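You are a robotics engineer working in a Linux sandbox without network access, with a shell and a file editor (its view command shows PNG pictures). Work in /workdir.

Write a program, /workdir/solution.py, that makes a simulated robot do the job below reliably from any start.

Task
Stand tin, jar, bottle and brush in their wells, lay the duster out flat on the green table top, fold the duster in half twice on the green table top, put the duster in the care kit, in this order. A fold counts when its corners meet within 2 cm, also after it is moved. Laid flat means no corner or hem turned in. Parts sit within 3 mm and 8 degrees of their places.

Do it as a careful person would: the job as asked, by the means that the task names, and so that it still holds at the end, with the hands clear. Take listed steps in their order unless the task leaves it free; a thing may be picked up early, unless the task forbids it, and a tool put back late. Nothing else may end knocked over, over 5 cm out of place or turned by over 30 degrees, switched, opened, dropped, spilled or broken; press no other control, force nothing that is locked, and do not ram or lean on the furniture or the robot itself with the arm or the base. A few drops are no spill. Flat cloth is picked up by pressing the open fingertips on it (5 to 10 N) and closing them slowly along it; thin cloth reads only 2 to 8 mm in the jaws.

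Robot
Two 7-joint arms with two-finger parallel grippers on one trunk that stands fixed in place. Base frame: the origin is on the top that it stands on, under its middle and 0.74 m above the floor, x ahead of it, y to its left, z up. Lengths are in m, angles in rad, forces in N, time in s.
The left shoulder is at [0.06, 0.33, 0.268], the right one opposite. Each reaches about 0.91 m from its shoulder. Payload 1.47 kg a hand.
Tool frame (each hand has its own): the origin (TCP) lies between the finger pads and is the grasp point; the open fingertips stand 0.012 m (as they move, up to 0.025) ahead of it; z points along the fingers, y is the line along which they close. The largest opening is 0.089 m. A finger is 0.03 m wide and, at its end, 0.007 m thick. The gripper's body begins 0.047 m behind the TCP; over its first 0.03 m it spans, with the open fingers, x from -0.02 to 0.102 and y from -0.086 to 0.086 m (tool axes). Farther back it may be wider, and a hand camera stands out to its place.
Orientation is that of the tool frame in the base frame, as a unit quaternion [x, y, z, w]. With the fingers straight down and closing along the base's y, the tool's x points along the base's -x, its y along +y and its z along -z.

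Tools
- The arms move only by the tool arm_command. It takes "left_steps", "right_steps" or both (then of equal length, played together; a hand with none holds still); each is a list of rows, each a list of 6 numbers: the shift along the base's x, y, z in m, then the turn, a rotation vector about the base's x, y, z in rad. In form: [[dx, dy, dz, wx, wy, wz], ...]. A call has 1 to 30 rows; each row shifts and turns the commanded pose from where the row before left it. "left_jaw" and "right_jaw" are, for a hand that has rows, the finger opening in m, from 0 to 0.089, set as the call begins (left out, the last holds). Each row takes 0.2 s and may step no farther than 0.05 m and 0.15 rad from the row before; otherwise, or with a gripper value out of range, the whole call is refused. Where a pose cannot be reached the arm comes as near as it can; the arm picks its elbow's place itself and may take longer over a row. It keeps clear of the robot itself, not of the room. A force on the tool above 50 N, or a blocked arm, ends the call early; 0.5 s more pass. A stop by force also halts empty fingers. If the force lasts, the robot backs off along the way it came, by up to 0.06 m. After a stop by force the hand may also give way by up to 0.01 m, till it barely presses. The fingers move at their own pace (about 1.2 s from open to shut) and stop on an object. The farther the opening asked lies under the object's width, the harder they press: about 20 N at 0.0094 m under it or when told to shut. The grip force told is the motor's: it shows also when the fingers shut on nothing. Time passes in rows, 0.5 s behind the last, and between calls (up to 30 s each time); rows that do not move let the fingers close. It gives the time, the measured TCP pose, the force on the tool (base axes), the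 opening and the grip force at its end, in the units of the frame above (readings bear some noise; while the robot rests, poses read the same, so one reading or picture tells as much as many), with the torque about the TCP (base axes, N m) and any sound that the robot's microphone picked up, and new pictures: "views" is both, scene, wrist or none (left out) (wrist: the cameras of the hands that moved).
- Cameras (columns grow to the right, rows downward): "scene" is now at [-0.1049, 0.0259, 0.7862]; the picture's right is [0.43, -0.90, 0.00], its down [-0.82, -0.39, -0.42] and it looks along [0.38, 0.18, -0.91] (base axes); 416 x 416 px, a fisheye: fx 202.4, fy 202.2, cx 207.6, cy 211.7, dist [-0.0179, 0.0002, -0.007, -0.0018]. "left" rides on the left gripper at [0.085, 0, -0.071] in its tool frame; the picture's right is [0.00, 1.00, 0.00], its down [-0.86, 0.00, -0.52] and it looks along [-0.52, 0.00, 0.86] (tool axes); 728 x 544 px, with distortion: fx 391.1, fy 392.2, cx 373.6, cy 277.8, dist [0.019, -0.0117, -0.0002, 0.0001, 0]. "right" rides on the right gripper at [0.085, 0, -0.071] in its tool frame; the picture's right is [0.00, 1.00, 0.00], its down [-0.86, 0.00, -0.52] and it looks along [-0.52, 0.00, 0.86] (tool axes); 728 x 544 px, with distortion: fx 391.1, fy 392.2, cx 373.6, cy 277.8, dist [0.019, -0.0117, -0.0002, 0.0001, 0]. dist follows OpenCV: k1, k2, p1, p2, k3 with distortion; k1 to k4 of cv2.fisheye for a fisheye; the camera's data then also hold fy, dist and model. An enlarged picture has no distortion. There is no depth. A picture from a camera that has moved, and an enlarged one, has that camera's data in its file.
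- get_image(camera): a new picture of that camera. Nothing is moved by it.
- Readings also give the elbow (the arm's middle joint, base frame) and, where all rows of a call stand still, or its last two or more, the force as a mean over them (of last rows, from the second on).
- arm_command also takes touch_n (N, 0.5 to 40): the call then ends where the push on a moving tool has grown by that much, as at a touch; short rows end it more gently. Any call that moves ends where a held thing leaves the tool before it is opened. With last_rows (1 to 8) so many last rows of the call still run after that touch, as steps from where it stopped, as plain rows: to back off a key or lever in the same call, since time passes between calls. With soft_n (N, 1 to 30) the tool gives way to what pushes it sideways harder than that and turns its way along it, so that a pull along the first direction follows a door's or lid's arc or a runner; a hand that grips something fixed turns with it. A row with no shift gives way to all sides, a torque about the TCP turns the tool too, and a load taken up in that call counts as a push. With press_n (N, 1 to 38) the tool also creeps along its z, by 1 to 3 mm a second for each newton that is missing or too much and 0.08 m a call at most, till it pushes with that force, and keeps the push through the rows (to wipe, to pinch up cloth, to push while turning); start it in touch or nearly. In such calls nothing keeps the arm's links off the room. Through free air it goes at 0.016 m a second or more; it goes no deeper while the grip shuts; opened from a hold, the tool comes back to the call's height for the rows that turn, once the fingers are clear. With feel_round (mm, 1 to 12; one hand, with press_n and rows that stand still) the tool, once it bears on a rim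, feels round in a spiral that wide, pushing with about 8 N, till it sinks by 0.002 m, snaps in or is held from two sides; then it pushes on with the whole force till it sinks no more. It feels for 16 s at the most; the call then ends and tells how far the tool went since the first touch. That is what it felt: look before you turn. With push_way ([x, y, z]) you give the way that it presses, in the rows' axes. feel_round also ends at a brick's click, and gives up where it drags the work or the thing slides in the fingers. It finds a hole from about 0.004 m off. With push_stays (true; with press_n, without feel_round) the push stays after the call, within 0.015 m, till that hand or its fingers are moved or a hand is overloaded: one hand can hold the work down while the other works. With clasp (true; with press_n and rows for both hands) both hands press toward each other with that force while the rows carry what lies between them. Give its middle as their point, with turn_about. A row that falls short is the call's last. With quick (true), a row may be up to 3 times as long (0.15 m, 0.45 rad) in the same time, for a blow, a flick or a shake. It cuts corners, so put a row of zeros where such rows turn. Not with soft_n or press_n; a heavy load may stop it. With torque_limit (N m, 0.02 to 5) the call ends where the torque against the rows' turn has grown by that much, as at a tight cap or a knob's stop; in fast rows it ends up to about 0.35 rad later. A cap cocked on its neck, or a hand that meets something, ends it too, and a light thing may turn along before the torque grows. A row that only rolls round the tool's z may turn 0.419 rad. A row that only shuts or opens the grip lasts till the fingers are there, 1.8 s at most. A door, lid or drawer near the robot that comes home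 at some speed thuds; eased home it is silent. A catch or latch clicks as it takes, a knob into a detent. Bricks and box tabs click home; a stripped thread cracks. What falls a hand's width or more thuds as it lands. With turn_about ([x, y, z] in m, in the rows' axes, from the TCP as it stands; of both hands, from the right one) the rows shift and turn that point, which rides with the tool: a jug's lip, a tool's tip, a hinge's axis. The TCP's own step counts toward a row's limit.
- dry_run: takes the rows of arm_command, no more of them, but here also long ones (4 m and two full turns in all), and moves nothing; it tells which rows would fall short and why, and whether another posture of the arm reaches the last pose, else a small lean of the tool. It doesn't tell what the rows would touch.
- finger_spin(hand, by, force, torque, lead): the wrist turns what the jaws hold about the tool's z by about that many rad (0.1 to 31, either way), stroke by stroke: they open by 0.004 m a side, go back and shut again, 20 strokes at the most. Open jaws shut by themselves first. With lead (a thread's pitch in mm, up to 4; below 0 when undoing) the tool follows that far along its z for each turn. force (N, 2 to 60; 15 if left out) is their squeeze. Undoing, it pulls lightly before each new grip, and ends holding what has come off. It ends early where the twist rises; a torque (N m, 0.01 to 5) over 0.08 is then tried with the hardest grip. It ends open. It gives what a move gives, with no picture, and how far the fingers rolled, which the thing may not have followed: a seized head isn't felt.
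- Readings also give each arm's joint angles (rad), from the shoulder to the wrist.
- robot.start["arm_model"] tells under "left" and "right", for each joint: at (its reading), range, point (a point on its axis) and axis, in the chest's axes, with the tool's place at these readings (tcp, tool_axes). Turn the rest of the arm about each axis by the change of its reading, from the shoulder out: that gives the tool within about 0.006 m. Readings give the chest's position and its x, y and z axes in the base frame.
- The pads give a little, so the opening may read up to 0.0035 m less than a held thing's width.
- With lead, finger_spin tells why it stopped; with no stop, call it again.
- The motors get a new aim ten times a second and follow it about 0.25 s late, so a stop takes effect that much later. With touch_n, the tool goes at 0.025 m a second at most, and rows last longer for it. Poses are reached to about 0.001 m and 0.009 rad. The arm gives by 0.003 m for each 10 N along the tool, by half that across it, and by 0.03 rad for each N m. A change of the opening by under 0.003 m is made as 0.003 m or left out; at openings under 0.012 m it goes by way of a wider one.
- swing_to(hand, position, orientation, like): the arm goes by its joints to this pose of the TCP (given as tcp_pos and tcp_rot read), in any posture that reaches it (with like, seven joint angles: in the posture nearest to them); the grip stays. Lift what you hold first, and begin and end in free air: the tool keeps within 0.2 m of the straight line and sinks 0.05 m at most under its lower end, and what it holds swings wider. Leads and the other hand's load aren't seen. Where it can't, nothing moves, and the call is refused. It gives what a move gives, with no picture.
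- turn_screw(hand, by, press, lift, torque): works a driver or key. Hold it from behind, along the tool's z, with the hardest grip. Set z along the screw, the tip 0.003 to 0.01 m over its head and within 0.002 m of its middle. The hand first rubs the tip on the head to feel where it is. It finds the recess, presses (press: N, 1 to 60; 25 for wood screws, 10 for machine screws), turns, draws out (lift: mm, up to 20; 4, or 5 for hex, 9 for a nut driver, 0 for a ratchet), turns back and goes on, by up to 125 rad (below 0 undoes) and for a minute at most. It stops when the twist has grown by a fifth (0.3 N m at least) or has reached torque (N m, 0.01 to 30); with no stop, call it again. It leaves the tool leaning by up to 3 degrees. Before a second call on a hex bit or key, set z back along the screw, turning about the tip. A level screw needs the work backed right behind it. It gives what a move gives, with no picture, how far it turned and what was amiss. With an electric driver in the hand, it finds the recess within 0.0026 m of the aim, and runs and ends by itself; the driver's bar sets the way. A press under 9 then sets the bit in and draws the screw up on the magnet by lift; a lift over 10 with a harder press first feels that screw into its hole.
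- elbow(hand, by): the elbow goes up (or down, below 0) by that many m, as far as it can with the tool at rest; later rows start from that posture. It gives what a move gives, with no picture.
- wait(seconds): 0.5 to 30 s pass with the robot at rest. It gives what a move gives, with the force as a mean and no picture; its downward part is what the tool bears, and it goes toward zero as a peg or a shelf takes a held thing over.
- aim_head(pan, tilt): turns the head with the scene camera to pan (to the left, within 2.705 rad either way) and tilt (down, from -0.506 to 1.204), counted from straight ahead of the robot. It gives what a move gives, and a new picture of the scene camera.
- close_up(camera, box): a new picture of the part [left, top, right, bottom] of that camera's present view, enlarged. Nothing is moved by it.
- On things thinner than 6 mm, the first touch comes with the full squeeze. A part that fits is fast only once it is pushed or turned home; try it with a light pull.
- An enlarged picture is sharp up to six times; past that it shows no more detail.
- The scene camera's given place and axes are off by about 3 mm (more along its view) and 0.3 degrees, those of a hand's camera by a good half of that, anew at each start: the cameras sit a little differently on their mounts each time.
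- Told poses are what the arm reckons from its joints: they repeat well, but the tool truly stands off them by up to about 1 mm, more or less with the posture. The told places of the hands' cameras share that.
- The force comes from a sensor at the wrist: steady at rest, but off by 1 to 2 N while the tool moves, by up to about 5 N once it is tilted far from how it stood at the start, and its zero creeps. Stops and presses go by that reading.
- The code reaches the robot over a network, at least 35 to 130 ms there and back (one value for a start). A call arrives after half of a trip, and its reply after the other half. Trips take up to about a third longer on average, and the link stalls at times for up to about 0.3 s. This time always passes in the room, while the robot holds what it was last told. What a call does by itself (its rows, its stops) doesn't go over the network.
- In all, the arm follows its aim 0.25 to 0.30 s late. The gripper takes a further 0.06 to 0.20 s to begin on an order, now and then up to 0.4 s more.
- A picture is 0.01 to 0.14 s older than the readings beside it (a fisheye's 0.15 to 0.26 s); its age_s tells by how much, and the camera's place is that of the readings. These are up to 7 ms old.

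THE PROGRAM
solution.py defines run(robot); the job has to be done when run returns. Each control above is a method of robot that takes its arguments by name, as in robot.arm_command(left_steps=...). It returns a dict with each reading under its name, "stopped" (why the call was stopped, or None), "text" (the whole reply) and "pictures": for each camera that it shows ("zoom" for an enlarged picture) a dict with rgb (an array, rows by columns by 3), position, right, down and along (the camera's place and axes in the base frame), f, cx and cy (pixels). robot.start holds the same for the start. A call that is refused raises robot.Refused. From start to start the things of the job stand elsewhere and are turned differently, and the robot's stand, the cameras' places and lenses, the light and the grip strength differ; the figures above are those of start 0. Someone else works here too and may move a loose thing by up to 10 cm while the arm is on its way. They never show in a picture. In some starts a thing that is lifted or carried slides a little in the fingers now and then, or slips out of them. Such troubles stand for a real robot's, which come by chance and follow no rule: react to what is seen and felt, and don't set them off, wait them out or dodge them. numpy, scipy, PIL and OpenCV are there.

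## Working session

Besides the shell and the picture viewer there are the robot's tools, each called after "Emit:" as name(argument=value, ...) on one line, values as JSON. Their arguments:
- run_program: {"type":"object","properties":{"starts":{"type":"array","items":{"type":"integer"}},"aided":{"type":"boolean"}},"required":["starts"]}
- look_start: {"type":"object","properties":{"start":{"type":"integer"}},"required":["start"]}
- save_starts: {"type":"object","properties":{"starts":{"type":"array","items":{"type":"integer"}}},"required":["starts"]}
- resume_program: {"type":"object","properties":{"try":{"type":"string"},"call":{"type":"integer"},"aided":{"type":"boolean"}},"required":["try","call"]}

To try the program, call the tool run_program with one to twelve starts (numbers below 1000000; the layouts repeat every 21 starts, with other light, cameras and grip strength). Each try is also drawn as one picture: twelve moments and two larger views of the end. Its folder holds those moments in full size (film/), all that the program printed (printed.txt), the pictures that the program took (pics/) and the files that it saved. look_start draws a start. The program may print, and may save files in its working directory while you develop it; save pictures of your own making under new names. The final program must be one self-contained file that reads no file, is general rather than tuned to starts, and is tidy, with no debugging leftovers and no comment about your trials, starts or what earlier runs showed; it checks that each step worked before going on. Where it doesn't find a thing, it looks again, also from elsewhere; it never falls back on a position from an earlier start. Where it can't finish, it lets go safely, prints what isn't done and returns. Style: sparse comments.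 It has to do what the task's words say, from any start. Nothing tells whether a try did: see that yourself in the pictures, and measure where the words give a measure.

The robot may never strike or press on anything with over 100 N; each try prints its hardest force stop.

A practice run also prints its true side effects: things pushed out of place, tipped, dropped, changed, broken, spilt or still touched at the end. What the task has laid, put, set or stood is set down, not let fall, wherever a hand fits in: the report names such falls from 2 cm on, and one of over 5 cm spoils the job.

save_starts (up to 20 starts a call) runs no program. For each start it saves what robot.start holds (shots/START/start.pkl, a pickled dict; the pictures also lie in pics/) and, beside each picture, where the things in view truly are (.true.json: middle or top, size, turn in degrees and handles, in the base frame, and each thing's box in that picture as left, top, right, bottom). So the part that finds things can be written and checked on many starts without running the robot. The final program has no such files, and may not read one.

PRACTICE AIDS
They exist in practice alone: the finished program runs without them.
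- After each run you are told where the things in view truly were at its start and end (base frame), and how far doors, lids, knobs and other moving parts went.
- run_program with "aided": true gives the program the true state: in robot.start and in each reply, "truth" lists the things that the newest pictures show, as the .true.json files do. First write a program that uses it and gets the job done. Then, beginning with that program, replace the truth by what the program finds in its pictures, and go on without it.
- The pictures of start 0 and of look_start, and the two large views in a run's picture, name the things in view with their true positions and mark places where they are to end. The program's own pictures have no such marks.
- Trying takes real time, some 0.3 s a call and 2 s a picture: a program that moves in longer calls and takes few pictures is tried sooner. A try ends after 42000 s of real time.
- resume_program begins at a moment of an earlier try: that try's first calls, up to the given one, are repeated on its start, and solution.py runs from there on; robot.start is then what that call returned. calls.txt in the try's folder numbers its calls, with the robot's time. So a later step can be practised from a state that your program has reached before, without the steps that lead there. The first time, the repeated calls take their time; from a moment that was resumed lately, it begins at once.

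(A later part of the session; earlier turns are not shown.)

```bash
cd /workdir && cat src/65_outline.py src/70_hands.py
```

```text
# ---------------------------------------------------------------- the duster's outline

SIDE, CELL = 0.289, 0.0015


class Corner:
    """A convex bend of the outline. Its quality tells how much it looks like one of the cloth's own corners."""

    def __init__(self, rim, index):
        def legs(near, far):
            steps = np.arange(int(near / CELL), int(far / CELL))
            return [rim[(index + sign * steps) % len(rim)] for sign in (1, -1)]

        self.index, self.point = index, rim[index]
        near, far = ([unit(leg.mean(0) - self.point) for leg in legs(*span)] for span in ((0.008, 0.02), (0.03, 0.055)))
        self.angle, tip = (np.arccos(np.clip(a @ b, -1, 1)) for a, b in (far, near))
        self.inward = unit(perp(far[0] - far[1]))
        bent = max(abs(cross2(a, b)) for a, b in zip(near, far))
        square = np.interp(np.degrees(self.angle), [25, 60, 80, 98, 125, 160], [0.55, 0.6, 1.0, 1.0, 0.35, 0.1])
        self.quality = square * np.interp(tip - self.angle, [0.15, 0.7], [1.0, 0.7]) * np.interp(bent, [0.15, 0.5], [1.0, 0.8])


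class Outline:
    def __init__(self, grid, mask):
        self.grid, self.mask, self.points = grid, mask, grid[mask]
        self.area, self.centre = mask.sum() * CELL ** 2, grid[mask].mean(0)
        self.share, self.depth = self.area / SIDE ** 2, ndimage.distance_transform_edt(mask) * CELL
        rim = max(cv2.findContours(mask.astype(np.uint8), cv2.RETR_EXTERNAL, cv2.CHAIN_APPROX_NONE)[0], key=len)[:, 0]
        rim = ndimage.gaussian_filter1d(grid[rim[:, 1], rim[:, 0]], 0.8, axis=0, mode="wrap")
        rim = rim if cross2(rim, np.roll(rim, -1, 0)).sum() > 0 else rim[::-1]
        run = np.r_[0, np.linalg.norm(np.diff(rim, axis=0), axis=1).cumsum()]
        self.rim = rim = np.stack([np.interp(np.arange(0, run[-1], CELL), run, v) for v in rim.T], -1)
        bend = sum(np.arctan2(cross2(a, b), (a * b).sum(1))
                   for a, b in ((rim - np.roll(rim, k, 0), np.roll(rim, -k, 0) - rim) for k in (6, 20))) / 2
        peaks = np.flatnonzero((bend == ndimage.maximum_filter1d(bend, 41, mode="wrap")) & (bend > 0.4))
        self.corners = [Corner(rim, index) for index in peaks]

    def inside(self, points):
        """How deep in the outline the points lie."""
        where = (np.asarray(points) - self.grid[0, 0]) / CELL
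        return ndimage.map_coordinates(self.depth, np.moveaxis(np.atleast_2d(where), -1, 0), order=1)

    def waviness(self, a, b):
        """How far the rim between two corners strays from a straight line."""
        rim, count = np.roll(self.rim, -a.index, 0), (b.index - a.index) % len(self.rim)
        return min(np.abs(cross2(part - a.point, unit(b.point - a.point))).max() for part in (rim[:count + 1], rim[count:]))

    def chord(self, a, b):
        """The ends of the outline's chord on the line through two points."""
        points = a + np.arange(-0.2, 0.5, 0.001)[:, None] * unit(b - a)
        inside = self.inside(points) > CELL / 2
        return points[inside][[0, -1]] if inside.any() else np.array([a, a])

    def quad(self):
        """The four points of the rim that reach farthest toward the corners of its box, counterclockwise."""
        yaw = np.radians(cv2.minAreaRect(self.rim.astype(np.float32))[2])
        return np.array([self.rim[(self.rim @ heading(yaw + (k + 0.5) * np.pi / 2)).argmax()] for k in range(4)])

    def size(self):
        """The sides of its box, the shorter first."""
        return np.sort(cv2.minAreaRect(self.rim.astype(np.float32))[1])

    def frame(self):
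        """The points where the hems, drawn on straight, would meet."""
        quad, found = self.quad(), []
        for k, point in enumerate(quad):
            normals, offsets = [], []
            for step in (1, -1):
                along, way = unit(quad[(k + step) % 4] - point), self.rim - point
                hem = self.rim[(np.abs(way @ along - 0.075) < 0.045) & (np.abs(way @ perp(along)) < 0.03)]
                normals.append(np.linalg.svd(hem - hem.mean(0), full_matrices=False)[2][1] if len(hem) > 20 else perp(along))
                offsets.append(normals[-1] @ (hem.mean(0) if len(hem) > 20 else point))
            found.append(np.linalg.lstsq(normals, offsets, rcond=None)[0])
        return np.array(found)

    def shortfalls(self):
        """How far the rim stays behind each of those points."""
        frame = self.frame()
        outs = unit(frame - self.centre)
        return (frame * outs).sum(1) - (self.rim @ outs.T).max(0)

    def gaps(self):
        """The middle of a square of the cloth's size round it, the ways that its sides face and the bare area along each."""
        middle, _, degrees = cv2.minAreaRect(self.rim.astype(np.float32))
        yaws, points = wrap(np.radians(degrees) + np.arange(4) * np.pi / 2), plan_grid([SIDE / 2 - 0.024, 0], [0.022, SIDE / 2 - 0.002], CELL)
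        bare = [(self.inside(placed(points, np.r_[middle, yaw]).reshape(-1, 2)) < CELL / 2).sum() * CELL ** 2 for yaw in yaws]
        return np.array(middle), yaws, np.array(bare)

    def widths(self):
        """From hem to hem, at several places along each pair of hems."""
        a, b, c, d = self.frame()
        return np.array([[norm(np.diff(self.chord(p + t * (q - p), s + t * (r - s)), axis=0)) for t in np.linspace(0.1, 0.9, 8)]
                         for p, q, r, s in ((a, b, c, d), (b, c, d, a))])


def sides_of(quad):
    return np.linalg.norm(np.roll(quad, -1, 0) - quad, axis=1)


def cloth_in(view, points, kit):
    """How far the points show cloth, with the pale sheen on its folds, and how far they are in sight."""
    (orange, seen), warm = view.sample("orange", points), view.sample("warm", points)[0]
    sheen = ndimage.binary_dilation(orange > 0.5, iterations=3) & ~box(KIT_HALF)(local(points, kit))
    return np.where(sheen, warm, orange), seen


def outline_in(views, grid, kit):
    """The cloth's outline from these views, or None, and the points of it that border on what is not in sight."""
    hits, seen = np.zeros((2,) + grid.shape[:2], np.float32)
    for view in views:
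        more, shown = cloth_in(view, at(grid, 0.003 + TRAY_FLOOR * box(KIT_HALF)(local(grid, kit))), kit)
        hits, seen = np.where((shown > 0.99) & (seen <= 0.99), more, hits), np.maximum(seen, shown)
    labels, count = ndimage.label(ndimage.binary_opening(hits > 0.5, iterations=1))
    if not count:
        return None, []
    mask = ndimage.binary_fill_holes(labels == 1 + np.bincount(labels.ravel())[1:].argmax())
    if mask.sum() * CELL ** 2 < 0.002:
        return None, []
    return Outline(grid, mask), grid[ndimage.binary_dilation(mask, iterations=3) & ~mask & (seen < 0.99)]


def view_from_above(rig, spot, height):
    """A picture with the spot in the gap between the fingers."""
    for hand, yaw in itertools.product(HANDS, (0.0, -0.4, 0.4, -0.8)):
        R = down(yaw, 0.42)
        p = at(spot, height) - R @ LENS
        if rig.park(other(hand)) and rig.travel(hand, p, R, 0.089):
            return rig.look(hand)
    return rig.outlook("left", *PARKED["left"])


def overlook(rig, height=0.46):
    """The duster's whole outline as it lies now."""
    x0, x1, y0, y1 = rig.table + [0, 0.08, 0, 0]
    y0 = min(y0, rig.kit[1] - 0.2)
    grid = plan_grid([(x0 + x1) / 2, (y0 + y1) / 2], [(x1 - x0) / 2, (y1 - y0) / 2], CELL)
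    spot = rig.cloth.mean(0) if len(rig.cloth) else np.array([0.35, 0.15])
    views, outline = [], None
    for elsewhere in ([0.35, 0.15], [0.35, -0.15], [0.25, 0.25], [0.45, 0.0]):
        views.append(view_from_above(rig, np.clip(spot, [0.3, -0.32], [0.5, 0.25]), height))
        rig.extend_table(views[-1])
        rig.find_edge(views[-1])
        rig.fit_kit(views[-1])
        outline, cut = outline_in(views, grid, rig.kit)
        if outline and len(cut) < 20:
            break
        spot, height = (np.array(elsewhere), 0.46) if outline is None else ((cut.mean(0) + outline.centre) / 2, height)
    if outline is None or len(cut) > 150:
        raise Retry("the duster is not in sight")
    rig.cloth = outline.points[::40]
    return outline


def measure(rig, height):
    """The outline as seen from straight above its middle."""
    before, outline = rig.cloth.mean(0) if len(rig.cloth) else np.zeros(2), overlook(rig, height)
    return outline if norm(outline.centre - before) < 0.025 else overlook(rig, height)


def check_unmoved(rig, hand, outline):
    """From a waiting hand's camera, see that no bare table shows inside the outline."""
    covered = outline.points[outline.depth[outline.mask] > 0.007]
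    if (rig.look(hand).sample("table", at(covered, 0.0))[0] > 0.5).sum() * CELL ** 2 > 0.0003:
        raise Retry("the duster has moved")


# ---------------------------------------------------------------- handling cloth

NOBODY = np.zeros((0, 4))


def tip_pose(point, R, opening=0.0):
    """The tool pose with the fingertips over a point and their lowest corner at its height."""
    return point + 0.015 * abs(R[2, 0]) * UP - tip_length(opening) * R[:, 2], R


def follows(rig, hand, q, poses, jaw):
    """Whether one arm can go down with open fingers to the third of these poses, and on with shut ones."""
    postures = rig.trace(hand, q, line(*poses[:3]), jaw, NOBODY) and rig.trace(hand, q, line(*poses), 0.01, NOBODY)
    if not postures or hand == "right":
        return bool(postures)
    # Near the upright, or with the forearm folded onto the shoulder, the left arm swings its elbow out to the wall.
    _, shoulder, twist, elbow = np.array(postures).T[:4]
    shoulder = np.abs(shoulder) + 5 * rig.leeway
    bend = np.minimum(2.84 + 0.4 * np.clip(shoulder - 0.3, 0, 0.3) + 5 * rig.leeway, 2.755 + 0.7 * np.maximum(1.45 - twist, 0))
    return bool((shoulder > 0.25).all() and (elbow < bend).all())


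class Errand:
    """One hand's poses for a move on the cloth: over it, just above it, and on with shut fingers."""

    def __init__(self, rig, hand, poses, jaw, paired=False):
        aside = [0, -0.12 * (paired and hand == "right"), 0]
        self.rig, self.hand, self.jaw = rig, hand, jaw
        self.poses = [(at(poses[0][0] + aside, 0.17), poses[0][1])] + poses

    def suits(self, q):
        return follows(self.rig, self.hand, q, self.poses, self.jaw)

    def postures(self):
        found = self.rig.postures(self.hand, *self.poses[0], self.jaw, NOBODY)
        return list(itertools.islice(filter(self.suits, found), 3))


def stops_of(errands):
    return [dict(zip((errand.hand for errand in errands), poses)) for poses in zip(*(errand.poses for errand in errands))]


def agree(rig, errands, postures):
    stops, jaw = stops_of(errands), max(errand.jaw for errand in errands)
    return all(rig.trace_both(together(*part), postures, opening, strict=True)
               for part, opening in ((stops[:3], jaw), (stops, 0.01)))


def rehearse(rig, errands):
    """Postures from which the hands can play their errands together, or None."""
    if not all(errand.postures for errand in errands):
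        return None
    if len(errands) == 1:
        rig.park(other(errands[0].hand))
    choices = itertools.product(*([(errand.hand, q) for q in errand.postures] for errand in errands))
    return next((choice for choice in map(dict, choices) if agree(rig, errands, choice)), None)


def get_ready(rig, errands):
    """Bring the empty hands over the cloth, in postures that suit their errands."""
    postures = rehearse(rig, errands)
    if postures is None:
        return False
    if len(errands) == 2:
        rig.park("right")
    for errand, leeway in zip(errands, (0.0, 0.004)):
        def suits(q):
            return errand.suits(q) and rig.eased(leeway, agree, rig, errands, postures | {errand.hand: q})

        if not rig.travel(errand.hand, *errand.poses[0], errand.jaw, suits):
            return False
        postures[errand.hand] = rig.joints(errand.hand)
    play(rig, stops_of(errands)[1], jaws={errand.hand: errand.jaw for errand in errands})
    return True


def can_play(rig, *stops):
    return rig.trace_both(together({hand: rig.aims[hand] for hand in stops[0]}, *stops), give=0.01) is not None


def play(rig, *stops, step=0.04, jaws=None, **options):
    if not can_play(rig, *stops):
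        raise Retry("the arms cannot make that move")
    paths = together({hand: rig.aims[hand] for hand in stops[0]}, *stops, step=step)
    reply = rig.glide(paths, jaws, **options)
    if not reply["stopped"] and any(norm(rig.pose(hand)[0] - path[-1][0]) > 0.02 for hand, path in paths.items()):
        raise Retry("an arm fell short")
    return reply


def convey(rig, *stops, step=0.03):
    """Play these stops; where one hand loses the cloth, the other takes it on."""
    for _ in range(3):
        if not play(rig, *stops, step=step)["stopped"]:
            return
        if not any(holding(rig, hand) for hand in stops[0]):
            break
        nearest = np.argmin([sum(norm(p - rig.aims[hand][0]) for hand, (p, _) in stop.items()) for stop in stops])
        stops = stops[min(nearest + 1, len(stops) - 1):]
    raise Retry("the duster slipped from the fingers")


def press(rig, hands, force, **options):
    """Lower the fingers from just above the cloth till they press on it."""
    for _ in range(8):
        before = [rig.pose(hand)[0][2] for hand in hands]
        rig.call("arm_command", **{hand + "_steps": [STILL] * 5 for hand in hands}, press_n=force, push_way=[0, 0, -1], **options)
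        if all(z - rig.pose(hand)[0][2] < 0.001 for hand, z in zip(hands, before)):
            return


def descend(rig, stop):
    paths = together({hand: rig.aims[hand] for hand in stop}, stop, step=0.01)
    if rig.glide(paths, touch_n=6)["stopped"] and max(tips(rig, hand)[2] for hand in stop) > 0.024:
        raise Retry("something is under the fingers")


def pinch(rig, hands, force):
    """Gather cloth between the pressing fingers. Only a last close from a narrow gap brings the full squeeze."""
    press(rig, hands, force)
    gaps = {hand: 0.005 for hand in hands}
    for _ in range(3):
        rig.set_jaws(gaps, 5, press_n=force, push_way=[0, 0, -1])
        rig.set_jaws({hand: 0.0 for hand in gaps}, 4, press_n=force, push_way=[0, 0, -1])
        gaps = {hand: max(0.005, rig.opening(hand) + 0.0035) for hand in gaps if rig.state[hand + "_finger_force"] < 12}
        if not gaps:
            return


def take_up(rig, errands, force, tries=3):
    """Go down and pinch; fingers that come up empty try again from a wider gap."""
    for attempt in range(tries):
        stop, jaws = stops_of(errands)[2], {errand.hand: min(errand.jaw + 0.012 * attempt, 0.089) for errand in errands}
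        if attempt:
            rig.glide({hand: [(p + 0.008 * UP, R)] for hand, (p, R) in stop.items()})
            rig.set_jaws(jaws)
        descend(rig, stop)
        pinch(rig, list(stop), force + 1.5 * attempt)
        jammed = [hand for hand in stop if rig.opening(hand) > 0.006]
        if jammed:
            rig.glide({hand: [(rig.aims[hand][0] + z * UP, rig.aims[hand][1]) for z in (0.006, 0.012, 0.012, 0.004)] for hand in jammed})
            weak = [hand for hand in jammed if holding(rig, hand) and rig.state[hand + "_finger_force"] < 12]
            if weak:
                pinch(rig, weak, 3)
        errands = [errand for errand in errands if not holding(rig, errand.hand)]
        if not errands:
            return
    raise Retry("the duster is not between the fingers")


def unpinch(rig, ways, width, force, pull=None):
    """Undo a pinch: press, and part the fingers while each hand follows its way by half of that. A pull takes up slack."""
    press(rig, list(ways), force)
    for jaw in np.linspace(0, width, 1 + round(width / 0.012))[1:]:
        rows = {hand + "_steps": [STILL, [*(jaw - rig.opening(hand)) / 2 * way, 0, 0, 0, 0], STILL] for hand, way in ways.items()}
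        rig.call("arm_command", **rows, **{hand + "_jaw": float(jaw) for hand in ways}, press_n=force, push_way=[0, 0, -1])
    if pull is not None:
        rows = {hand + "_steps": [[*(pull + 0.008 * way) / 5, 0, 0, 0, 0]] * 5 for hand, way in ways.items()}
        rig.call("arm_command", **rows, press_n=4, push_way=[0, 0, -1])
    rig.glide({hand: line(rig.aims[hand], (rig.aims[hand][0] + 0.085 * UP, rig.aims[hand][1]), least=6) for hand in ways})


def slide(rig, *stops, force=5):
    """Press open fingers on the cloth and push it over the table by way of these (x, y, yaw). False if no hand can."""
    for hand, quarter in itertools.product(HANDS, (0, 2, 1, 3)):
        places = np.array(stops) + [0, 0, quarter * np.pi / 2]
        pitch = np.mean([pitch_for(rig, hand, at(place, 0.0), place[2]) for place in places])
        heights = [(places[0], 0.06)] + [(place, 0.016) for place in places] + [(places[-1], 0.07)]
        poses = [tip_pose(at(place, z), down(place[2], pitch), 0.08) for place, z in heights]
        if get_ready(rig, [Errand(rig, hand, poses, 0.08)]):
            descend(rig, {hand: poses[1]})
            press(rig, [hand], force)
            for p, R in poses[2:-1]:
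                path = line(rig.aims[hand], (at(p, rig.aims[hand][0][2]), R), step=0.012, turn=0.07, least=3)
                rig.glide({hand: path}, press_n=force, push_way=[0, 0, -1])
            rig.shift(hand, 0.06 * UP, step=0.015)
            return True
    return False


def tilt_for(rig, hand, point):
    """How far the fingers should lean away from the shoulder, for the arm to reach this point and leave the other room."""
    tilt = np.interp(rig.arms[hand].reach(point) + 0.3 * max(point[2] - 0.12, 0), [0.17, 0.36, 0.58, 0.85], [-0.65, 0, 0, 0.6])
    return max(tilt, np.interp(point[1] - point[0], [-0.26, -0.19], [0, 0.24])) if hand == "right" and point[1] > 0 else tilt


def pitch_for(rig, hand, point, yaw):
    """As much of that lean as keeps both fingertips at one height."""
    along = np.cos(yaw - rig.arms[hand].bearing(point))
    return np.clip(tilt_for(rig, hand, point) * along / (0.85 * along ** 2 + 0.15), -0.55, 0.55)


def level(rig, hand, point, yaw, opening=0.0):
    return tip_pose(point, down(yaw, pitch_for(rig, hand, point, yaw)), opening)


def leaning(rig, hand, point, yaw):
    axis = -perp(heading(rig.arms[hand].bearing(point)))
    return tip_pose(point, turned(at(tilt_for(rig, hand, point) * axis, 0.0)) @ down(yaw))


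def tips(rig, hand):
    p, R = rig.aims[hand]
    return p + tip_length(0.0) * R[:, 2]


def tighten(rig, safe, most):
    """Draw the hands apart to a span that the cloth surely has, then on till it pulls; gives the span."""
    way = unit(at(tips(rig, "left") - tips(rig, "right"), 0.0))

    def span():
        return norm(tips(rig, "left") - tips(rig, "right"))

    def pull_at(goal):
        stop = {hand: (rig.aims[hand][0] + sign * (goal - span()) / 2 * way, rig.aims[hand][1]) for hand, sign in zip(HANDS, (1, -1))}
        play(rig, stop)
        return (rig.force("right") - rig.force("left")) @ way / 2

    if safe < most - 0.01:
        slack = pull_at(safe - 0.01)
        for goal in np.arange(safe, most, 0.007):
            if pull_at(goal) > slack + 0.9:
                return goal - 0.008
    return most


def holding(rig, hand):
    return 0.0004 < rig.opening(hand) < 0.02


def firm(rig, hand):
    """Whether the fingers squeeze a whole ridge."""
    return 0.0012 < rig.opening(hand) < 0.006 and rig.state[hand + "_finger_force"] > 12


def release(rig):
    """Lower what the fingers may hold, open them and lift them clear."""
    def go(hand, by):
        path = line(rig.aims[hand], (rig.aims[hand][0] + by, rig.aims[hand][1]), step=0.02)
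        while path and not rig.trace(hand, rig.joints(hand), path, 0.01):
            path.pop()
        with contextlib.suppress(Retry):
            if path:
                rig.glide({hand: path})

    shut = [hand for hand in HANDS if rig.opening(hand) < 0.025]
    for hand in (hand for hand in shut if holding(rig, hand)):
        go(hand, np.minimum([rig.table[1] - 0.1, 1, 1] - tips(rig, hand), 0) * (tips(rig, hand)[2] > 0.06))
    for hand in shut:
        height, slant = tips(rig, hand)[2], abs(rig.aims[hand][1][2, 1])
        if height > 0.06 and holding(rig, hand) or slant > 0.1 and height < 0.03:
            go(hand, (0.04 - height) * UP)
    if shut:
        rig.set_jaws({hand: 0.04 for hand in shut})
    for hand in HANDS:
        if tips(rig, hand)[2] < 0.09:
            go(hand, (0.1 - tips(rig, hand)[2]) * UP)
        with contextlib.suppress(Retry):
            rig.get_clear(hand)
```

```bash
cd /workdir && cat src/80_flatten.py src/85_fold.py src/90_run.py
```

```text
# ---------------------------------------------------------------- laying the duster flat

SIGN = {"left": 1, "right": -1}
SPAN, HANG = 0.214, 0.25


def lane(rig):
    """The middle of the free strip of table beside the kit."""
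    edge = placed(KIT_HALF * np.array([[1, 1], [1, -1], [-1, 1], [-1, -1]]), rig.kit)[:, 1].max()
    return max(edge + SIDE / 2 + 0.025, 0.12)


class Grip:
    """A pinch in the midst of the cloth; the ridge that it raises runs along out."""

    force, low, clear, jaw = 9, 0.016, 0.36, 0.06

    def __init__(self, point, yaw):
        self.point, self.yaw, self.out = point, yaw, heading(yaw)

    def approach(self, rig, hand):
        return [level(rig, hand, at(self.point, z), self.yaw, opening)
                for z, opening in ((0.06, self.jaw), (self.low, self.jaw), (0.035, 0.0))]


class Hold(Grip):
    """A pinch across a corner. Its ridge keeps the tip from drooping, so that it does not land tucked under."""

    force, low, clear, jaw = 8, 0.008, 0.2, 0.046

    def __init__(self, corner, flip):
        depth = np.interp(np.degrees(corner.angle), [50, 90, 140], [0.048, 0.041, 0.03])
        super().__init__(corner.point + depth * corner.inward, angle_of(-corner.inward) + flip * np.pi)
        self.out = -corner.inward


def holds_at(corner):
    return [Hold(corner, flip) for flip in (0, 1)]


class Lay:
    """The way of two hands that hang the cloth from a corner each and draw it onto the table, the same face up.
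    Toward the robot it is drawn in over the table's far edge, which turns out what is tucked under."""

    def __init__(self, rig, corners, margin):
        across = corners["left"].point - corners["right"].point
        self.rig, self.width = rig, norm(across)
        self.centre, self.turn = corners["right"].point + across / 2, wrap(np.pi / 2 - angle_of(across))
        self.way = np.sign(sum(corner.inward for corner in corners.values()) @ perp(across))
        self.hang, self.end = (HANG, rig.table[1] - margin) if self.way > 0 else (rig.table[1] - 0.06, rig.table[1] - 0.265)

    def out(self, hand):
        return unit([self.way, SIGN[hand]])

    def pose(self, hand, hold, share, centre, z, span):
        change = self.turn + wrap(angle_of(self.out(hand)) - angle_of(hold.out) - self.turn)
        point = centre + SIGN[hand] * span / 2 * heading(np.pi / 2 - (1 - share) * self.turn)
        return (leaning if z > 0.05 else level)(self.rig, hand, at(point, z), hold.yaw + share * change)

    def lift(self, hand, hold):
        hang, span = np.array([self.hang, lane(self.rig)]), np.clip(self.width - 0.095, 0.1, 0.2)
        return [self.pose(hand, hold, share, self.centre + (hang - self.centre) * share ** 2, z, span)
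                for share, z in ((0.1, 0.17), (0.55, 0.27), (1, 0.3))]

    def draw(self, hand, hold, span, wipe):
        edge = self.rig.table[1]
        path = ((edge + 0.015, 0.29), (edge + 0.015, 0.14), (edge - 0.1, 0.045)) if wipe else ((self.hang, 0.26),)
        return [self.pose(hand, hold, 1, np.array([x, lane(self.rig)]), z, span)
                for x, z in path + ((self.end + 0.012 * self.way, 0.03), (self.end, 0.008))]

    def errand(self, hand, hold):
        poses = hold.approach(self.rig, hand) + self.lift(hand, hold) + self.draw(hand, hold, SPAN, self.way < 0)
        aside = at(0.024 * self.out(hand) + [0.02 * self.way, 0], 0.0)
        poses += [(poses[-1][0] + aside + z * UP, poses[-1][1]) for z in (0.0, 0.08)]
        return Errand(self.rig, hand, poses, hold.jaw, True)


def lays(rig, pair, margin):
    """The ways to lay the cloth from this pair of corners, the best first."""
    choices = [dict(zip(HANDS, pair[::order])) for order in (1, -1)]
    for lay, corners in sorted(((Lay(rig, corners, margin), corners) for corners in choices), key=lambda c: abs(c[0].turn) + 0.6 * c[0].way):
        if abs(lay.turn) < 2.3:
            options = [[(hold, lay.errand(hand, hold)) for hold in holds_at(corners[hand])] for hand in HANDS]
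            for (left, first), (right, second) in itertools.product(*options):
                yield lay, dict(zip(HANDS, (left, right))), [first, second]


def spread(rig, pair, crumpled):
    """Hang the cloth from two corners and draw it onto the table. False if the hands cannot get at them."""
    for lay, holds, errands in lays(rig, pair, 0.12 if crumpled else 0.085):
        if get_ready(rig, errands):
            break
    else:
        return False
    print('lay', lay.way, lay.way, round(lay.turn, 2), f'{np.degrees(lay.turn):.0f}')
    take_up(rig, errands, Hold.force)
    convey(rig, *stops_of(errands)[3:7])
    span = tighten(rig, norm(holds["left"].point - holds["right"].point) - 0.025, SPAN)
    wipe = lay.way < 0 and all(holding(rig, hand) for hand in HANDS) and any(firm(rig, hand) for hand in HANDS)
    print('span', round(span, 3), wipe, [(rig.opening(h), rig.state[h + '_finger_force']) for h in HANDS])
    convey(rig, *(dict(zip(HANDS, poses)) for poses in zip(*(lay.draw(hand, holds[hand], span, wipe) for hand in HANDS))))
    unpinch(rig, {hand: lay.out(hand) for hand in HANDS}, Hold.jaw + 0.002, 6, np.array([-0.02, 0.0]) if lay.way < 0 else np.zeros(2))
    return True


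def draw_out(rig, holds, ways):
    """Hang the cloth from one of these holds and draw it onto the table. False if no hand can get at any."""
    far, near = rig.table[1] - 0.1, rig.table[1] - 0.33
    for way, hand, hold in itertools.product(ways, HANDS[::-1], holds):
        start, end = (near - 0.03, far) if way > 0 else (far, near)
        yaw = hold.yaw + wrap(angle_of([way, 0]) - angle_of(hold.out))
        poses = hold.approach(rig, hand) + [leaning(rig, hand, at(hold.point, hold.clear), hold.yaw)]
        poses += [leaning(rig, hand, np.array([start, lane(rig), z]), yaw) for z in (0.42, 0.35)]
        poses += [level(rig, hand, np.array([end + t * way, lane(rig), z]), yaw)
                  for t, z in ((0.012, 0.03), (0, 0.008), (0.03, 0.008), (0.03, 0.09))]
        errands = [Errand(rig, hand, poses, hold.jaw)]
        if get_ready(rig, errands):
            take_up(rig, errands, hold.force)
            convey(rig, *stops_of(errands)[3:-2])
            unpinch(rig, {hand: np.array([way, 0.0])}, hold.jaw, 6)
            rig.cloth = np.array([[(far + near) / 2, lane(rig)]])
            return True
    return False


def fetch(rig, outline):
    """Take the cloth wherever the fingers fit, and draw it onto the free part of the table."""
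    points = outline.points[outline.depth[outline.mask] > 0.015]
    points = points[points[:, 0] < rig.table[1] - 0.05]
    picks = points[rig.chance.permutation(len(points))[:24]]
    return any(draw_out(rig, [Grip(point, rig.kit[2] + k * np.pi / 2) for k in range(4)], (1, -1)) for point in picks)


def promise(outline, a, b, held):
    """How likely two corners of the outline are neighbouring corners of the cloth, or lead to them."""
    fit = np.interp(norm(a.point - b.point), [0.13, 0.22, SIDE - 0.02, SIDE + 0.012, SIDE + 0.04], [0.0, 0.5, 1.0, 1.0, 0.0])
    again = sum(any(norm(corner.point - point) < 0.07 for point in held) for corner in (a, b))
    worth = (1.0, 0.9, 0.6 if outline.share > 0.9 else 0.2)[again]
    return a.quality * b.quality * worth * fit * np.interp(outline.waviness(a, b), [0.008, 0.03], [1.0, 0.7])


def home(rig):
    return np.array([rig.edge - 0.165, lane(rig) + 0.01, 0.0])


def square_up(rig, middle, yaw):
    """Slide the cloth till its side that faces yaw lies along the table's far edge, turning it clear of the kit."""
    if abs(yaw) < 0.1 and norm(middle - home(rig)[:2]) < 0.012:
        return True
    turning = [[max(rig.edge - 0.205, 0.378), lane(rig) + 0.04, yaw * share] for share in (1, 0.5, 0)] * bool(abs(yaw) > 0.4)
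    stops = [np.r_[middle, yaw], *turning, home(rig)]
    if not (slide(rig, *stops) or turning and all(slide(rig, *leg) for leg in (stops[:3], stops[2:]))):
        return False
    rig.cloth = home(rig)[None, :2]
    return True


def wipe_hem(rig, middle, yaw):
    """Slide a hem out over the table's far edge and back, which turns out what is tucked under it."""
    start = home(rig) - [0.03, 0, 0]
    return square_up(rig, middle, yaw) and slide(rig, start, start + [0.12, 0, 0], start - [0.01, 0, 0])


def bend_back(rig, outline):
    """A corner that stands up springs back when pressed: pinch it and bend it over the other way."""
    shortfalls = outline.shortfalls()
    corner = outline.frame()[shortfalls.argmax()]
    out = unit(corner - outline.centre)
    hinge = corner - max(shortfalls.max(), 0.0205) * out
    way = ((0, 0.06, 0.044), (0, 0.007, 0.044), (-0.004, 0.02, 0), (-0.03, 0.05, 0), (-0.06, 0.052, 0), (-0.09, 0.035, 0),
           (-0.06, 0.052, 0), (-0.03, 0.05, 0), (0.002, 0.018, 0))
    for hand, yaw in itertools.product(HANDS, angle_of(out) + np.array([1, -1]) * np.pi / 2):
        R = down(yaw, pitch_for(rig, hand, at(hinge, 0.0), yaw))
        errands = [Errand(rig, hand, [tip_pose(at(hinge + t * out, z), R, opening) for t, z, opening in way], 0.044)]
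        if get_ready(rig, errands):
            descend(rig, stops_of(errands)[2])
            for jaw in (0.005, 0.0):
                rig.set_jaws({hand: jaw})
            if holding(rig, hand):
                convey(rig, *stops_of(errands)[3:], step=0.02)
            rig.set_jaws({hand: 0.04})
            rig.shift(hand, 0.06 * UP, step=0.02)
            return True
    return False


def suspect_hem(outline, wiped):
    """The way that a hem faces under which cloth may be tucked, or None. A corner is wiped with the hem that ends there on the right."""
    def fresh(yaw, spread):
        return (np.abs(wrap(yaw - wiped)) > spread).all()

    _, yaws, gaps = outline.gaps()
    hems = [(gap, yaw) for gap, yaw in zip(gaps, yaws) if fresh(yaw, 0.7) and gap > max(0.0008, 0.5 * gaps.max())]
    hems = hems if outline.widths().min() < 0.277 else []
    corners = [(shortfall, angle_of(point - outline.centre)) for shortfall, point in zip(outline.shortfalls(), outline.frame())]
    corners = [(shortfall, way) for shortfall, way in corners if shortfall > 0.0065 and fresh(way, 1.2)]
    if corners and not (hems and max(hems)[0] > 0.002):
        return yaws[np.abs(wrap(yaws - max(corners)[1] - np.pi / 4)).argmin()]
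    return max(hems)[1] if hems else None


def tidy(rig, outline, patience):
    """Turn out the hems and corners of a cloth that lies nearly flat; gives its outline and whether it is flat now."""
    wiped, bends = np.zeros(0), 0
    while outline.share > 0.86 and np.abs(outline.size() - SIDE + 0.006).max() < 0.032:
        yaw = suspect_hem(outline, wiped)
        if yaw is not None:
            if not wipe_hem(rig, outline.gaps()[0], yaw):
                break
            wiped = np.r_[wiped - yaw, 0.0]
        elif outline.shortfalls().max() > 0.0135:
            if bends > 1 or not bend_back(rig, outline):
                break
            bends += 1
        else:
            return outline, outline.share > 0.955 and outline.widths().min() > 0.275 - 0.002 * patience
        outline = measure(rig, 0.46)
    return outline, False


def lay_anew(rig, outline, held, one_handed):
    """Hang the cloth from its best corners and lay it down; gives the points where it was let go."""
    if box(KIT_HALF)(local(outline.points, rig.kit)).mean() > 0.3 and fetch(rig, outline):
        return []
    pairs = [(promise(outline, *pair, held) * rig.chance.uniform(0.85, 1.0), pair)
             for pair in itertools.combinations(outline.corners, 2)]
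    pairs = [pair for score, pair in sorted(pairs, key=lambda entry: -entry[0]) if score > 0]
    if pairs and outline.share > 0.75:
        outline, pairs = bring_near(rig, outline, pairs[0])
    if not one_handed and any(spread(rig, pair, outline.share < 0.6) for pair in pairs[:5]):
        return [tips(rig, hand)[:2] for hand in HANDS]
    corners = sorted(outline.corners, key=lambda corner: -corner.quality ** 2 * norm(corner.point - outline.centre)
                     * rig.chance.uniform(0.8, 1.0))
    if not any(draw_out(rig, holds_at(corner), (1, -1) if corner.inward[0] < 0 else (-1, 1)) for corner in corners):
        fetch(rig, outline)
    return []


def bring_near(rig, outline, pair):
    """Slide the cloth till these corners are on the robot's side; gives its outline and pairs, that pair first."""
    points = np.array([corner.point for corner in pair])
    away = perp(unit(points[0] - points[1]))
    away *= np.sign(away @ (outline.centre - points[0]))
    start = np.r_[points.mean(0) + 0.135 * away, angle_of(away)]
    if abs(start[2]) > 0.3 or norm(start[:2] - home(rig)[:2]) > 0.04:
        if outline.inside(start[:2]) > 0.04 and square_up(rig, start[:2], start[2]):
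            outline, points = overlook(rig), placed(local(points, start), home(rig))
    pairs = [pair for pair in itertools.combinations(outline.corners, 2) if promise(outline, *pair, []) > 0]
    return outline, sorted(pairs, key=lambda pair: cdist([corner.point for corner in pair], points).min(0).sum())


def flatten(rig, anew=False):
    """Gives the outline of the duster, laid flat; with anew it is laid afresh, however it lies."""
    best, stalls, held, near_misses = 0.0, 0, [], 0
    for _ in range(40):
        try:
            outline = overlook(rig)
            if not anew and outline.share > 0.86:
                outline, flat = tidy(rig, outline, min(near_misses, 4))
                if flat:
                    return outline
                near_misses, held = near_misses + (outline.share > 0.96), []
            best, stalls = (outline.share, 0) if outline.share > best + 0.05 else (best, stalls + 1)
            anew, held = False, lay_anew(rig, outline, held, outline.share < 0.28 or stalls > 3 and outline.share < 0.6)
            best *= bool(held)
        except Retry as trouble:
            print(trouble)
            release(rig)
    raise GiveUp("the duster is not laid flat")


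# ---------------------------------------------------------------- folding and packing

OVERHANG, SCOOP_JAW = 0.025, 0.078
# Ways of the lower fingertip, as (distance outward, height) and for the scoop also the opening.
SCOOP = ((0.042, 0.04, SCOOP_JAW), (0.042, -0.04, SCOOP_JAW), (0.005, -0.04, SCOOP_JAW), (0, -0.004, SCOOP_JAW),
         (0, -0.001, 0.045), (0, 0.002, 0.006))
LEAVE = ((0, 0), (0, 0), (0.008, 0.003), (0.016, 0.007), (0.024, 0.013), (0.031, 0.022), (0.033, 0.04), (0.033, 0.08))
# Leans of a folding hand at the start, on top and at the end; the flatter the hand, the less the cloth is strained.
LEANS = ((0.8, 1.1, 0.75), (0.8, 0.9, 0.75), (0.7, 0.8, 0.65), (0.65, 0.65, 0.6), (0.55, 0.55, 0.5), (0.55, 0.55, 0.4))


class Spoilt(Retry):
    """The duster has to be laid flat again."""


class Piece:
    """The duster, flat or folded, as a rectangle with a side that is to face away from the robot."""

    def __init__(self, rig, outline, yaw):
        self.rig, self.area, self.lengths = rig, outline.area, None
        self.note(outline, yaw)

    def note(self, outline, yaw):
        """Its left and right side are measured from their near ends, as the far ones may droop over the table's edge."""
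        frame = outline.frame()
        far_right, far_left, near_left, near_right = np.roll(frame, -(frame @ heading(yaw - np.pi / 4)).argmax(), 0)
        nears, sides = np.array([near_left, near_right]), np.array([far_left - near_left, far_right - near_right])
        if self.lengths is None:
            self.lengths = np.linalg.norm(sides, axis=1, keepdims=True)
        self.outline, self.ways = outline, unit(sides)
        self.middles, self.ends = nears + self.ways * self.lengths / 2, nears + self.ways * self.lengths
        self.yaw = angle_of(self.ways.sum(0))

    def look(self, yaw):
        outline = overlook(self.rig, 0.25 + self.lengths.max() / 2)
        if not 0.84 < outline.area / self.area < 1.1:
            raise Spoilt("the duster got rumpled")
        self.note(outline, yaw)

    def bring_to_edge(self, length, y, back):
        """Slide it till its far side juts out a little over the table's edge."""
        for _ in range(5):
            ends = self.middles + self.ways * length / 2
            yaw, jut = wrap(angle_of(ends[0] - ends[1]) - np.pi / 2), ends[:, 0] - self.rig.edge
            if abs(yaw) < 0.08 and np.abs(jut - OVERHANG).max() < 0.005 and abs(ends[:, 1].mean() - y) < 0.008:
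                return
            start, goal = np.r_[ends.mean(0), yaw], np.array([self.rig.edge + OVERHANG, y, -0.035 * yaw])
            if not slide(self.rig, *(np.r_[placed([-back, 0], place), place[2]] for place in (start, goal))):
                raise Spoilt("no hand can slide the duster")
            self.rig.cloth, self.yaw = placed([-length / 2, 0], goal)[None], 0.0
            self.look(0.0)
        raise Spoilt("the duster does not stay at the table's edge")


def scooping(hand, point, tilt, yaw, opening=0.0, roll=0.0, pitch=0.0):
    """Fingers that lean in from the hand's own side, with the tip of the lower one at a point."""
    sign = SIGN[hand]
    R = turned(yaw * UP) @ turned([0, pitch, 0]) @ turned([-sign * tilt, 0, 0]) @ down(np.pi * (sign > 0) - sign * roll)
    return point - tip_length(opening) * R[:, 2] + opening / 2 * np.sign(R[2, 1]) * R[:, 1], R


def leaving(p, R):
    """Poses that draw parting fingers out from under the cloth."""
    p, out = p + 0.01 * np.sign(R[2, 1]) * R[:, 1], unit(at(-R[:, 2], 0.0))
    return [(p + distance * out + z * UP, R) for distance, z in LEAVE]


def slip_out(rig, hands):
    rig.glide({hand: leaving(*rig.aims[hand]) for hand in hands}, {hand: 0.022 for hand in hands})


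class Scoop:
    """A hold that leaves no crease: one finger goes under a corner that juts out over the table's far edge."""

    def __init__(self, rig, hand, middle, way, tilt, bite=0.027, aside=0.0):
        self.rig, self.hand, self.way, self.tilt, self.bite = rig, hand, way, tilt, bite
        self.out, self.yaw = SIGN[hand] * perp(way), -0.08 * SIGN[hand]
        self.pivot = middle - bite * self.out
        self.reach = (rig.edge + 0.02 - self.pivot[0]) / way[0]
        self.point = self.pivot + self.reach * way
        self.poses = [scooping(hand, at(self.point + [0, SIGN[hand] * distance], z), tilt, self.yaw, opening)
                      for distance, z, opening in SCOOP]
        self.poses[0] = self.poses[0][0] + [0, SIGN[hand] * aside, 0], self.poses[0][1]

    def errand(self, poses):
        poses = [self.poses[0], self.poses[-1]] + poses + leaving(*poses[-1])[-3:]
        return Errand(self.rig, self.hand, poses, SCOOP_JAW, True)

    def folding(self, tilts, pitch, top, slack):
        """The errand that turns the corner over, onto the other end of its side. It comes in low, to leave no slack on top."""
        poses = []
        for t in np.linspace(0, 1, 13)[1:]:
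            rise = np.sin(np.pi * t)
            point = at(self.pivot + self.reach * np.cos(np.pi * t) * self.way - slack * rise * self.out,
                       0.006 + (top - 0.006) * t + 0.09 * rise ** (1 if t < 0.5 else 2.5))
            tilt = np.interp(t, [0, 0.4, 0.55, 0.8], np.array(tilts)[[0, 1, 1, 2]])
            yaw = self.yaw + 2 * t * (angle_of(self.way) - self.yaw)
            poses.append(scooping(self.hand, point, tilt, yaw, roll=np.pi * t, pitch=pitch * t))
        return self.errand(poses)

    def packing(self, here, there, way, tilt, top):
        """The errand that lets the packet hang from its far side and draws it into the tray, away from the robot or toward it."""
        def pose(place, x, z, roll, tilt):
            return scooping(self.hand, at(placed([x, y], place), z), tilt, self.yaw + place[2] - here[2], roll=roll)

        x, y = local(self.point, here)
        length = x + SIDE / 4
        poses = [pose(here, x - t * length, z, roll, self.tilt) for t, z, roll in ((0.1, 0.04, 0.3), (0.4, 0.12, 1.1), (0.5, 0.25, 1.57))]
        poses += [pose(here + t * (there - here), x - length / 2 + t * (length / 2 - x - way * (SIDE / 4 + 0.008)), 0.25, 1.57, tilt)
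                  for t in (0.33, 0.67, 1.0)]
        poses += [pose(there, way * (x - t * (length + 0.008)), top + rise * length, np.pi / 2 - way * turn, tilt)
                  for t, rise, turn in ((1, 0.95, 0.0), (0.75, 0.7, 0.2), (0.5, 0.45, 0.5), (0.3, 0.22, 0.9), (0.12, 0.05, 1.25), (0, 0, 1.35))]
        return self.errand(poses)

    def take(self):
        rig, hand = self.rig, self.hand
        stops = [{hand: pose} for pose in self.poses]
        if play(rig, *stops[1:3], step=0.02, touch_n=10)["stopped"]:
            rig.edges.append(rig.edge + 0.004)
            rig.move(hand, *self.poses[0])
            return False
        play(rig, stops[3], step=0.012)
        for stop, (_, _, jaw) in zip(stops[4:], SCOOP[4:]):
            play(rig, stop, step=0.008, jaws={hand: jaw})
        rig.set_jaws({hand: 0.0})
        return holding(rig, hand)


def take_across(rig, piece, plans):
    """Take the corners, play the errands and let go. False if the hands cannot get there."""
    errands = [errand for _, errand in plans]
    if not get_ready(rig, errands):
        return False
    check_unmoved(rig, errands[0].hand, piece.outline)
    if not all(scoop.take() for scoop, _ in plans[::-1]):
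        slip_out(rig, [errand.hand for errand in errands if rig.opening(errand.hand) < 0.02] or HANDS[1:])
        raise Retry("the duster's corner is not between the fingers")
    convey(rig, *stops_of(errands)[3:-3], step=0.02)
    slip_out(rig, [errand.hand for errand in errands])
    return True


def fold_plans(rig, middles, ways, first, leans=LEANS):
    """For each hand the flattest hold that it can fold with, and its errand; None if a hand has none."""
    plans, (top, slack, aside, bulge) = [], (0.013, 0.012, 0.0, 0.001) if first else (0.015, 0.004, 0.02, 0.003)
    for hand, middle, way in zip(HANDS, middles + bulge * ways, ways):
        scoops = ((Scoop(rig, hand, middle, way, tilts[0], aside=aside), tilts, pitch) for tilts in leans for pitch in (0.35, 0.5, 0.2))
        options = ((scoop, scoop.folding(tilts, pitch, top, slack)) for scoop, tilts, pitch in scoops)
        plans.append(next((plan for plan in options if plan[1].postures), None))
        if plans[-1] is None:
            return None
    return plans


def fold(rig, piece, side, first):
    """Fold the far end onto the near one, where on the table the arms have room for it."""
    middles = np.array([[rig.edge + OVERHANG - side / 2, sign * side / (2 if first else 4)] for sign in (1, -1)])
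    lanes = lane(rig) + (np.array([0.0, 0.008, -0.008, 0.016, 0.03]) if first else np.array([-0.02, 0.0, -0.04]))
    roomy = (y for y in lanes if all(fold_plans(rig, middles + [0, y + miss], np.eye(2)[[0, 0]], first) for miss in (-0.006, 0.006)))
    piece.bring_to_edge(side, next(roomy, lanes[0]), 0.06 if first else 0.1)
    for leeway, skipped in itertools.product((0.0, 0.005), (0, 3, 5)):
        plans = rig.eased(leeway, fold_plans, rig, piece.middles, piece.ways, first, LEANS[skipped:])
        if plans and rig.eased(leeway, take_across, rig, piece, plans):
            rig.cloth = (piece.middles - piece.ways * side / 4).mean(0)[None]
            return
    raise Retry("the hands cannot get at the duster's corners")


def pack(rig, piece, side):
    """Carry the folded duster by the side where its layers end, so that they stay together."""
    piece.bring_to_edge(side / 2, lane(rig) - 0.02, side / 4)
    here, there = np.r_[piece.middles.mean(0), piece.yaw], np.r_[placed(TRAY, rig.kit), wrap(4 * rig.kit[2]) / 4]
    scoops = [Scoop(rig, hand, middle, way, 0.8, aside=0.02) for hand, middle, way in zip(HANDS, piece.middles, piece.ways)]
    for leeway, (tilt, top), way in itertools.product((0.0, 0.005), ((0.58, 0.024), (0.5, 0.02), (0.4, 0.02)), (1, -1)):
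        if rig.eased(leeway, take_across, rig, piece, [(scoop, scoop.packing(here, there, way, tilt, top)) for scoop in scoops]):
            rig.cloth = there[None, :2]
            return
    raise Retry("the hands cannot take the duster to the kit")


def persist(rig, piece, step, *arguments):
    """Try a step again for as long as the duster keeps its shape."""
    for _ in range(3):
        try:
            return step(rig, piece, *arguments)
        except Spoilt:
            raise
        except Retry as trouble:
            print(trouble)
            release(rig)
            piece.look(piece.yaw)
    raise Spoilt("the step keeps failing")


def is_folded(outline, size, play):
    """Whether the outline is a full rectangle of this size; layers that miss each other make it larger."""
    excess = outline.size() - size
    return -0.014 < excess.min() and excess.max() < play and outline.area > 0.88 * np.prod(size)


def put_away(rig):
    """Lay the duster flat, fold it twice and pack it; after a poor fold, begin again."""
    for attempt in range(12):
        try:
            outline = flatten(rig, anew=attempt > 0)
            side, play = np.median(outline.widths()), 0.014 + 0.0005 * attempt
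            # A quarter turn to the left before each next step brings the open corners to the far right.
            for first, yaw, size in ((True, 0.0, [side / 2, side]), (False, -np.pi / 2, [side / 2, side / 2])):
                persist(rig, Piece(rig, outline, yaw), fold, side, first)
                outline = measure(rig, 0.25 + size[1] / 2)
                if not is_folded(outline, size, play):
                    raise Spoilt("the duster's corners do not meet")
            persist(rig, Piece(rig, outline, -np.pi / 2), pack, side)
            outline = measure(rig, 0.32)
            if is_folded(outline, size, play + 0.002) and box(TRAY_HALF + 0.002, TRAY)(local(outline.rim, rig.kit)).all():
                return
            print("the duster does not lie folded in the tray")
        except Retry as trouble:
            print(trouble)
            release(rig)
    raise GiveUp("the duster does not lie folded in the kit")


def run(robot):
    rig = Lookout(robot)
    rig.find_table()
    for item in ITEMS:
        stand(rig, item)
    rig.berth = 0.008
    put_away(rig)
```

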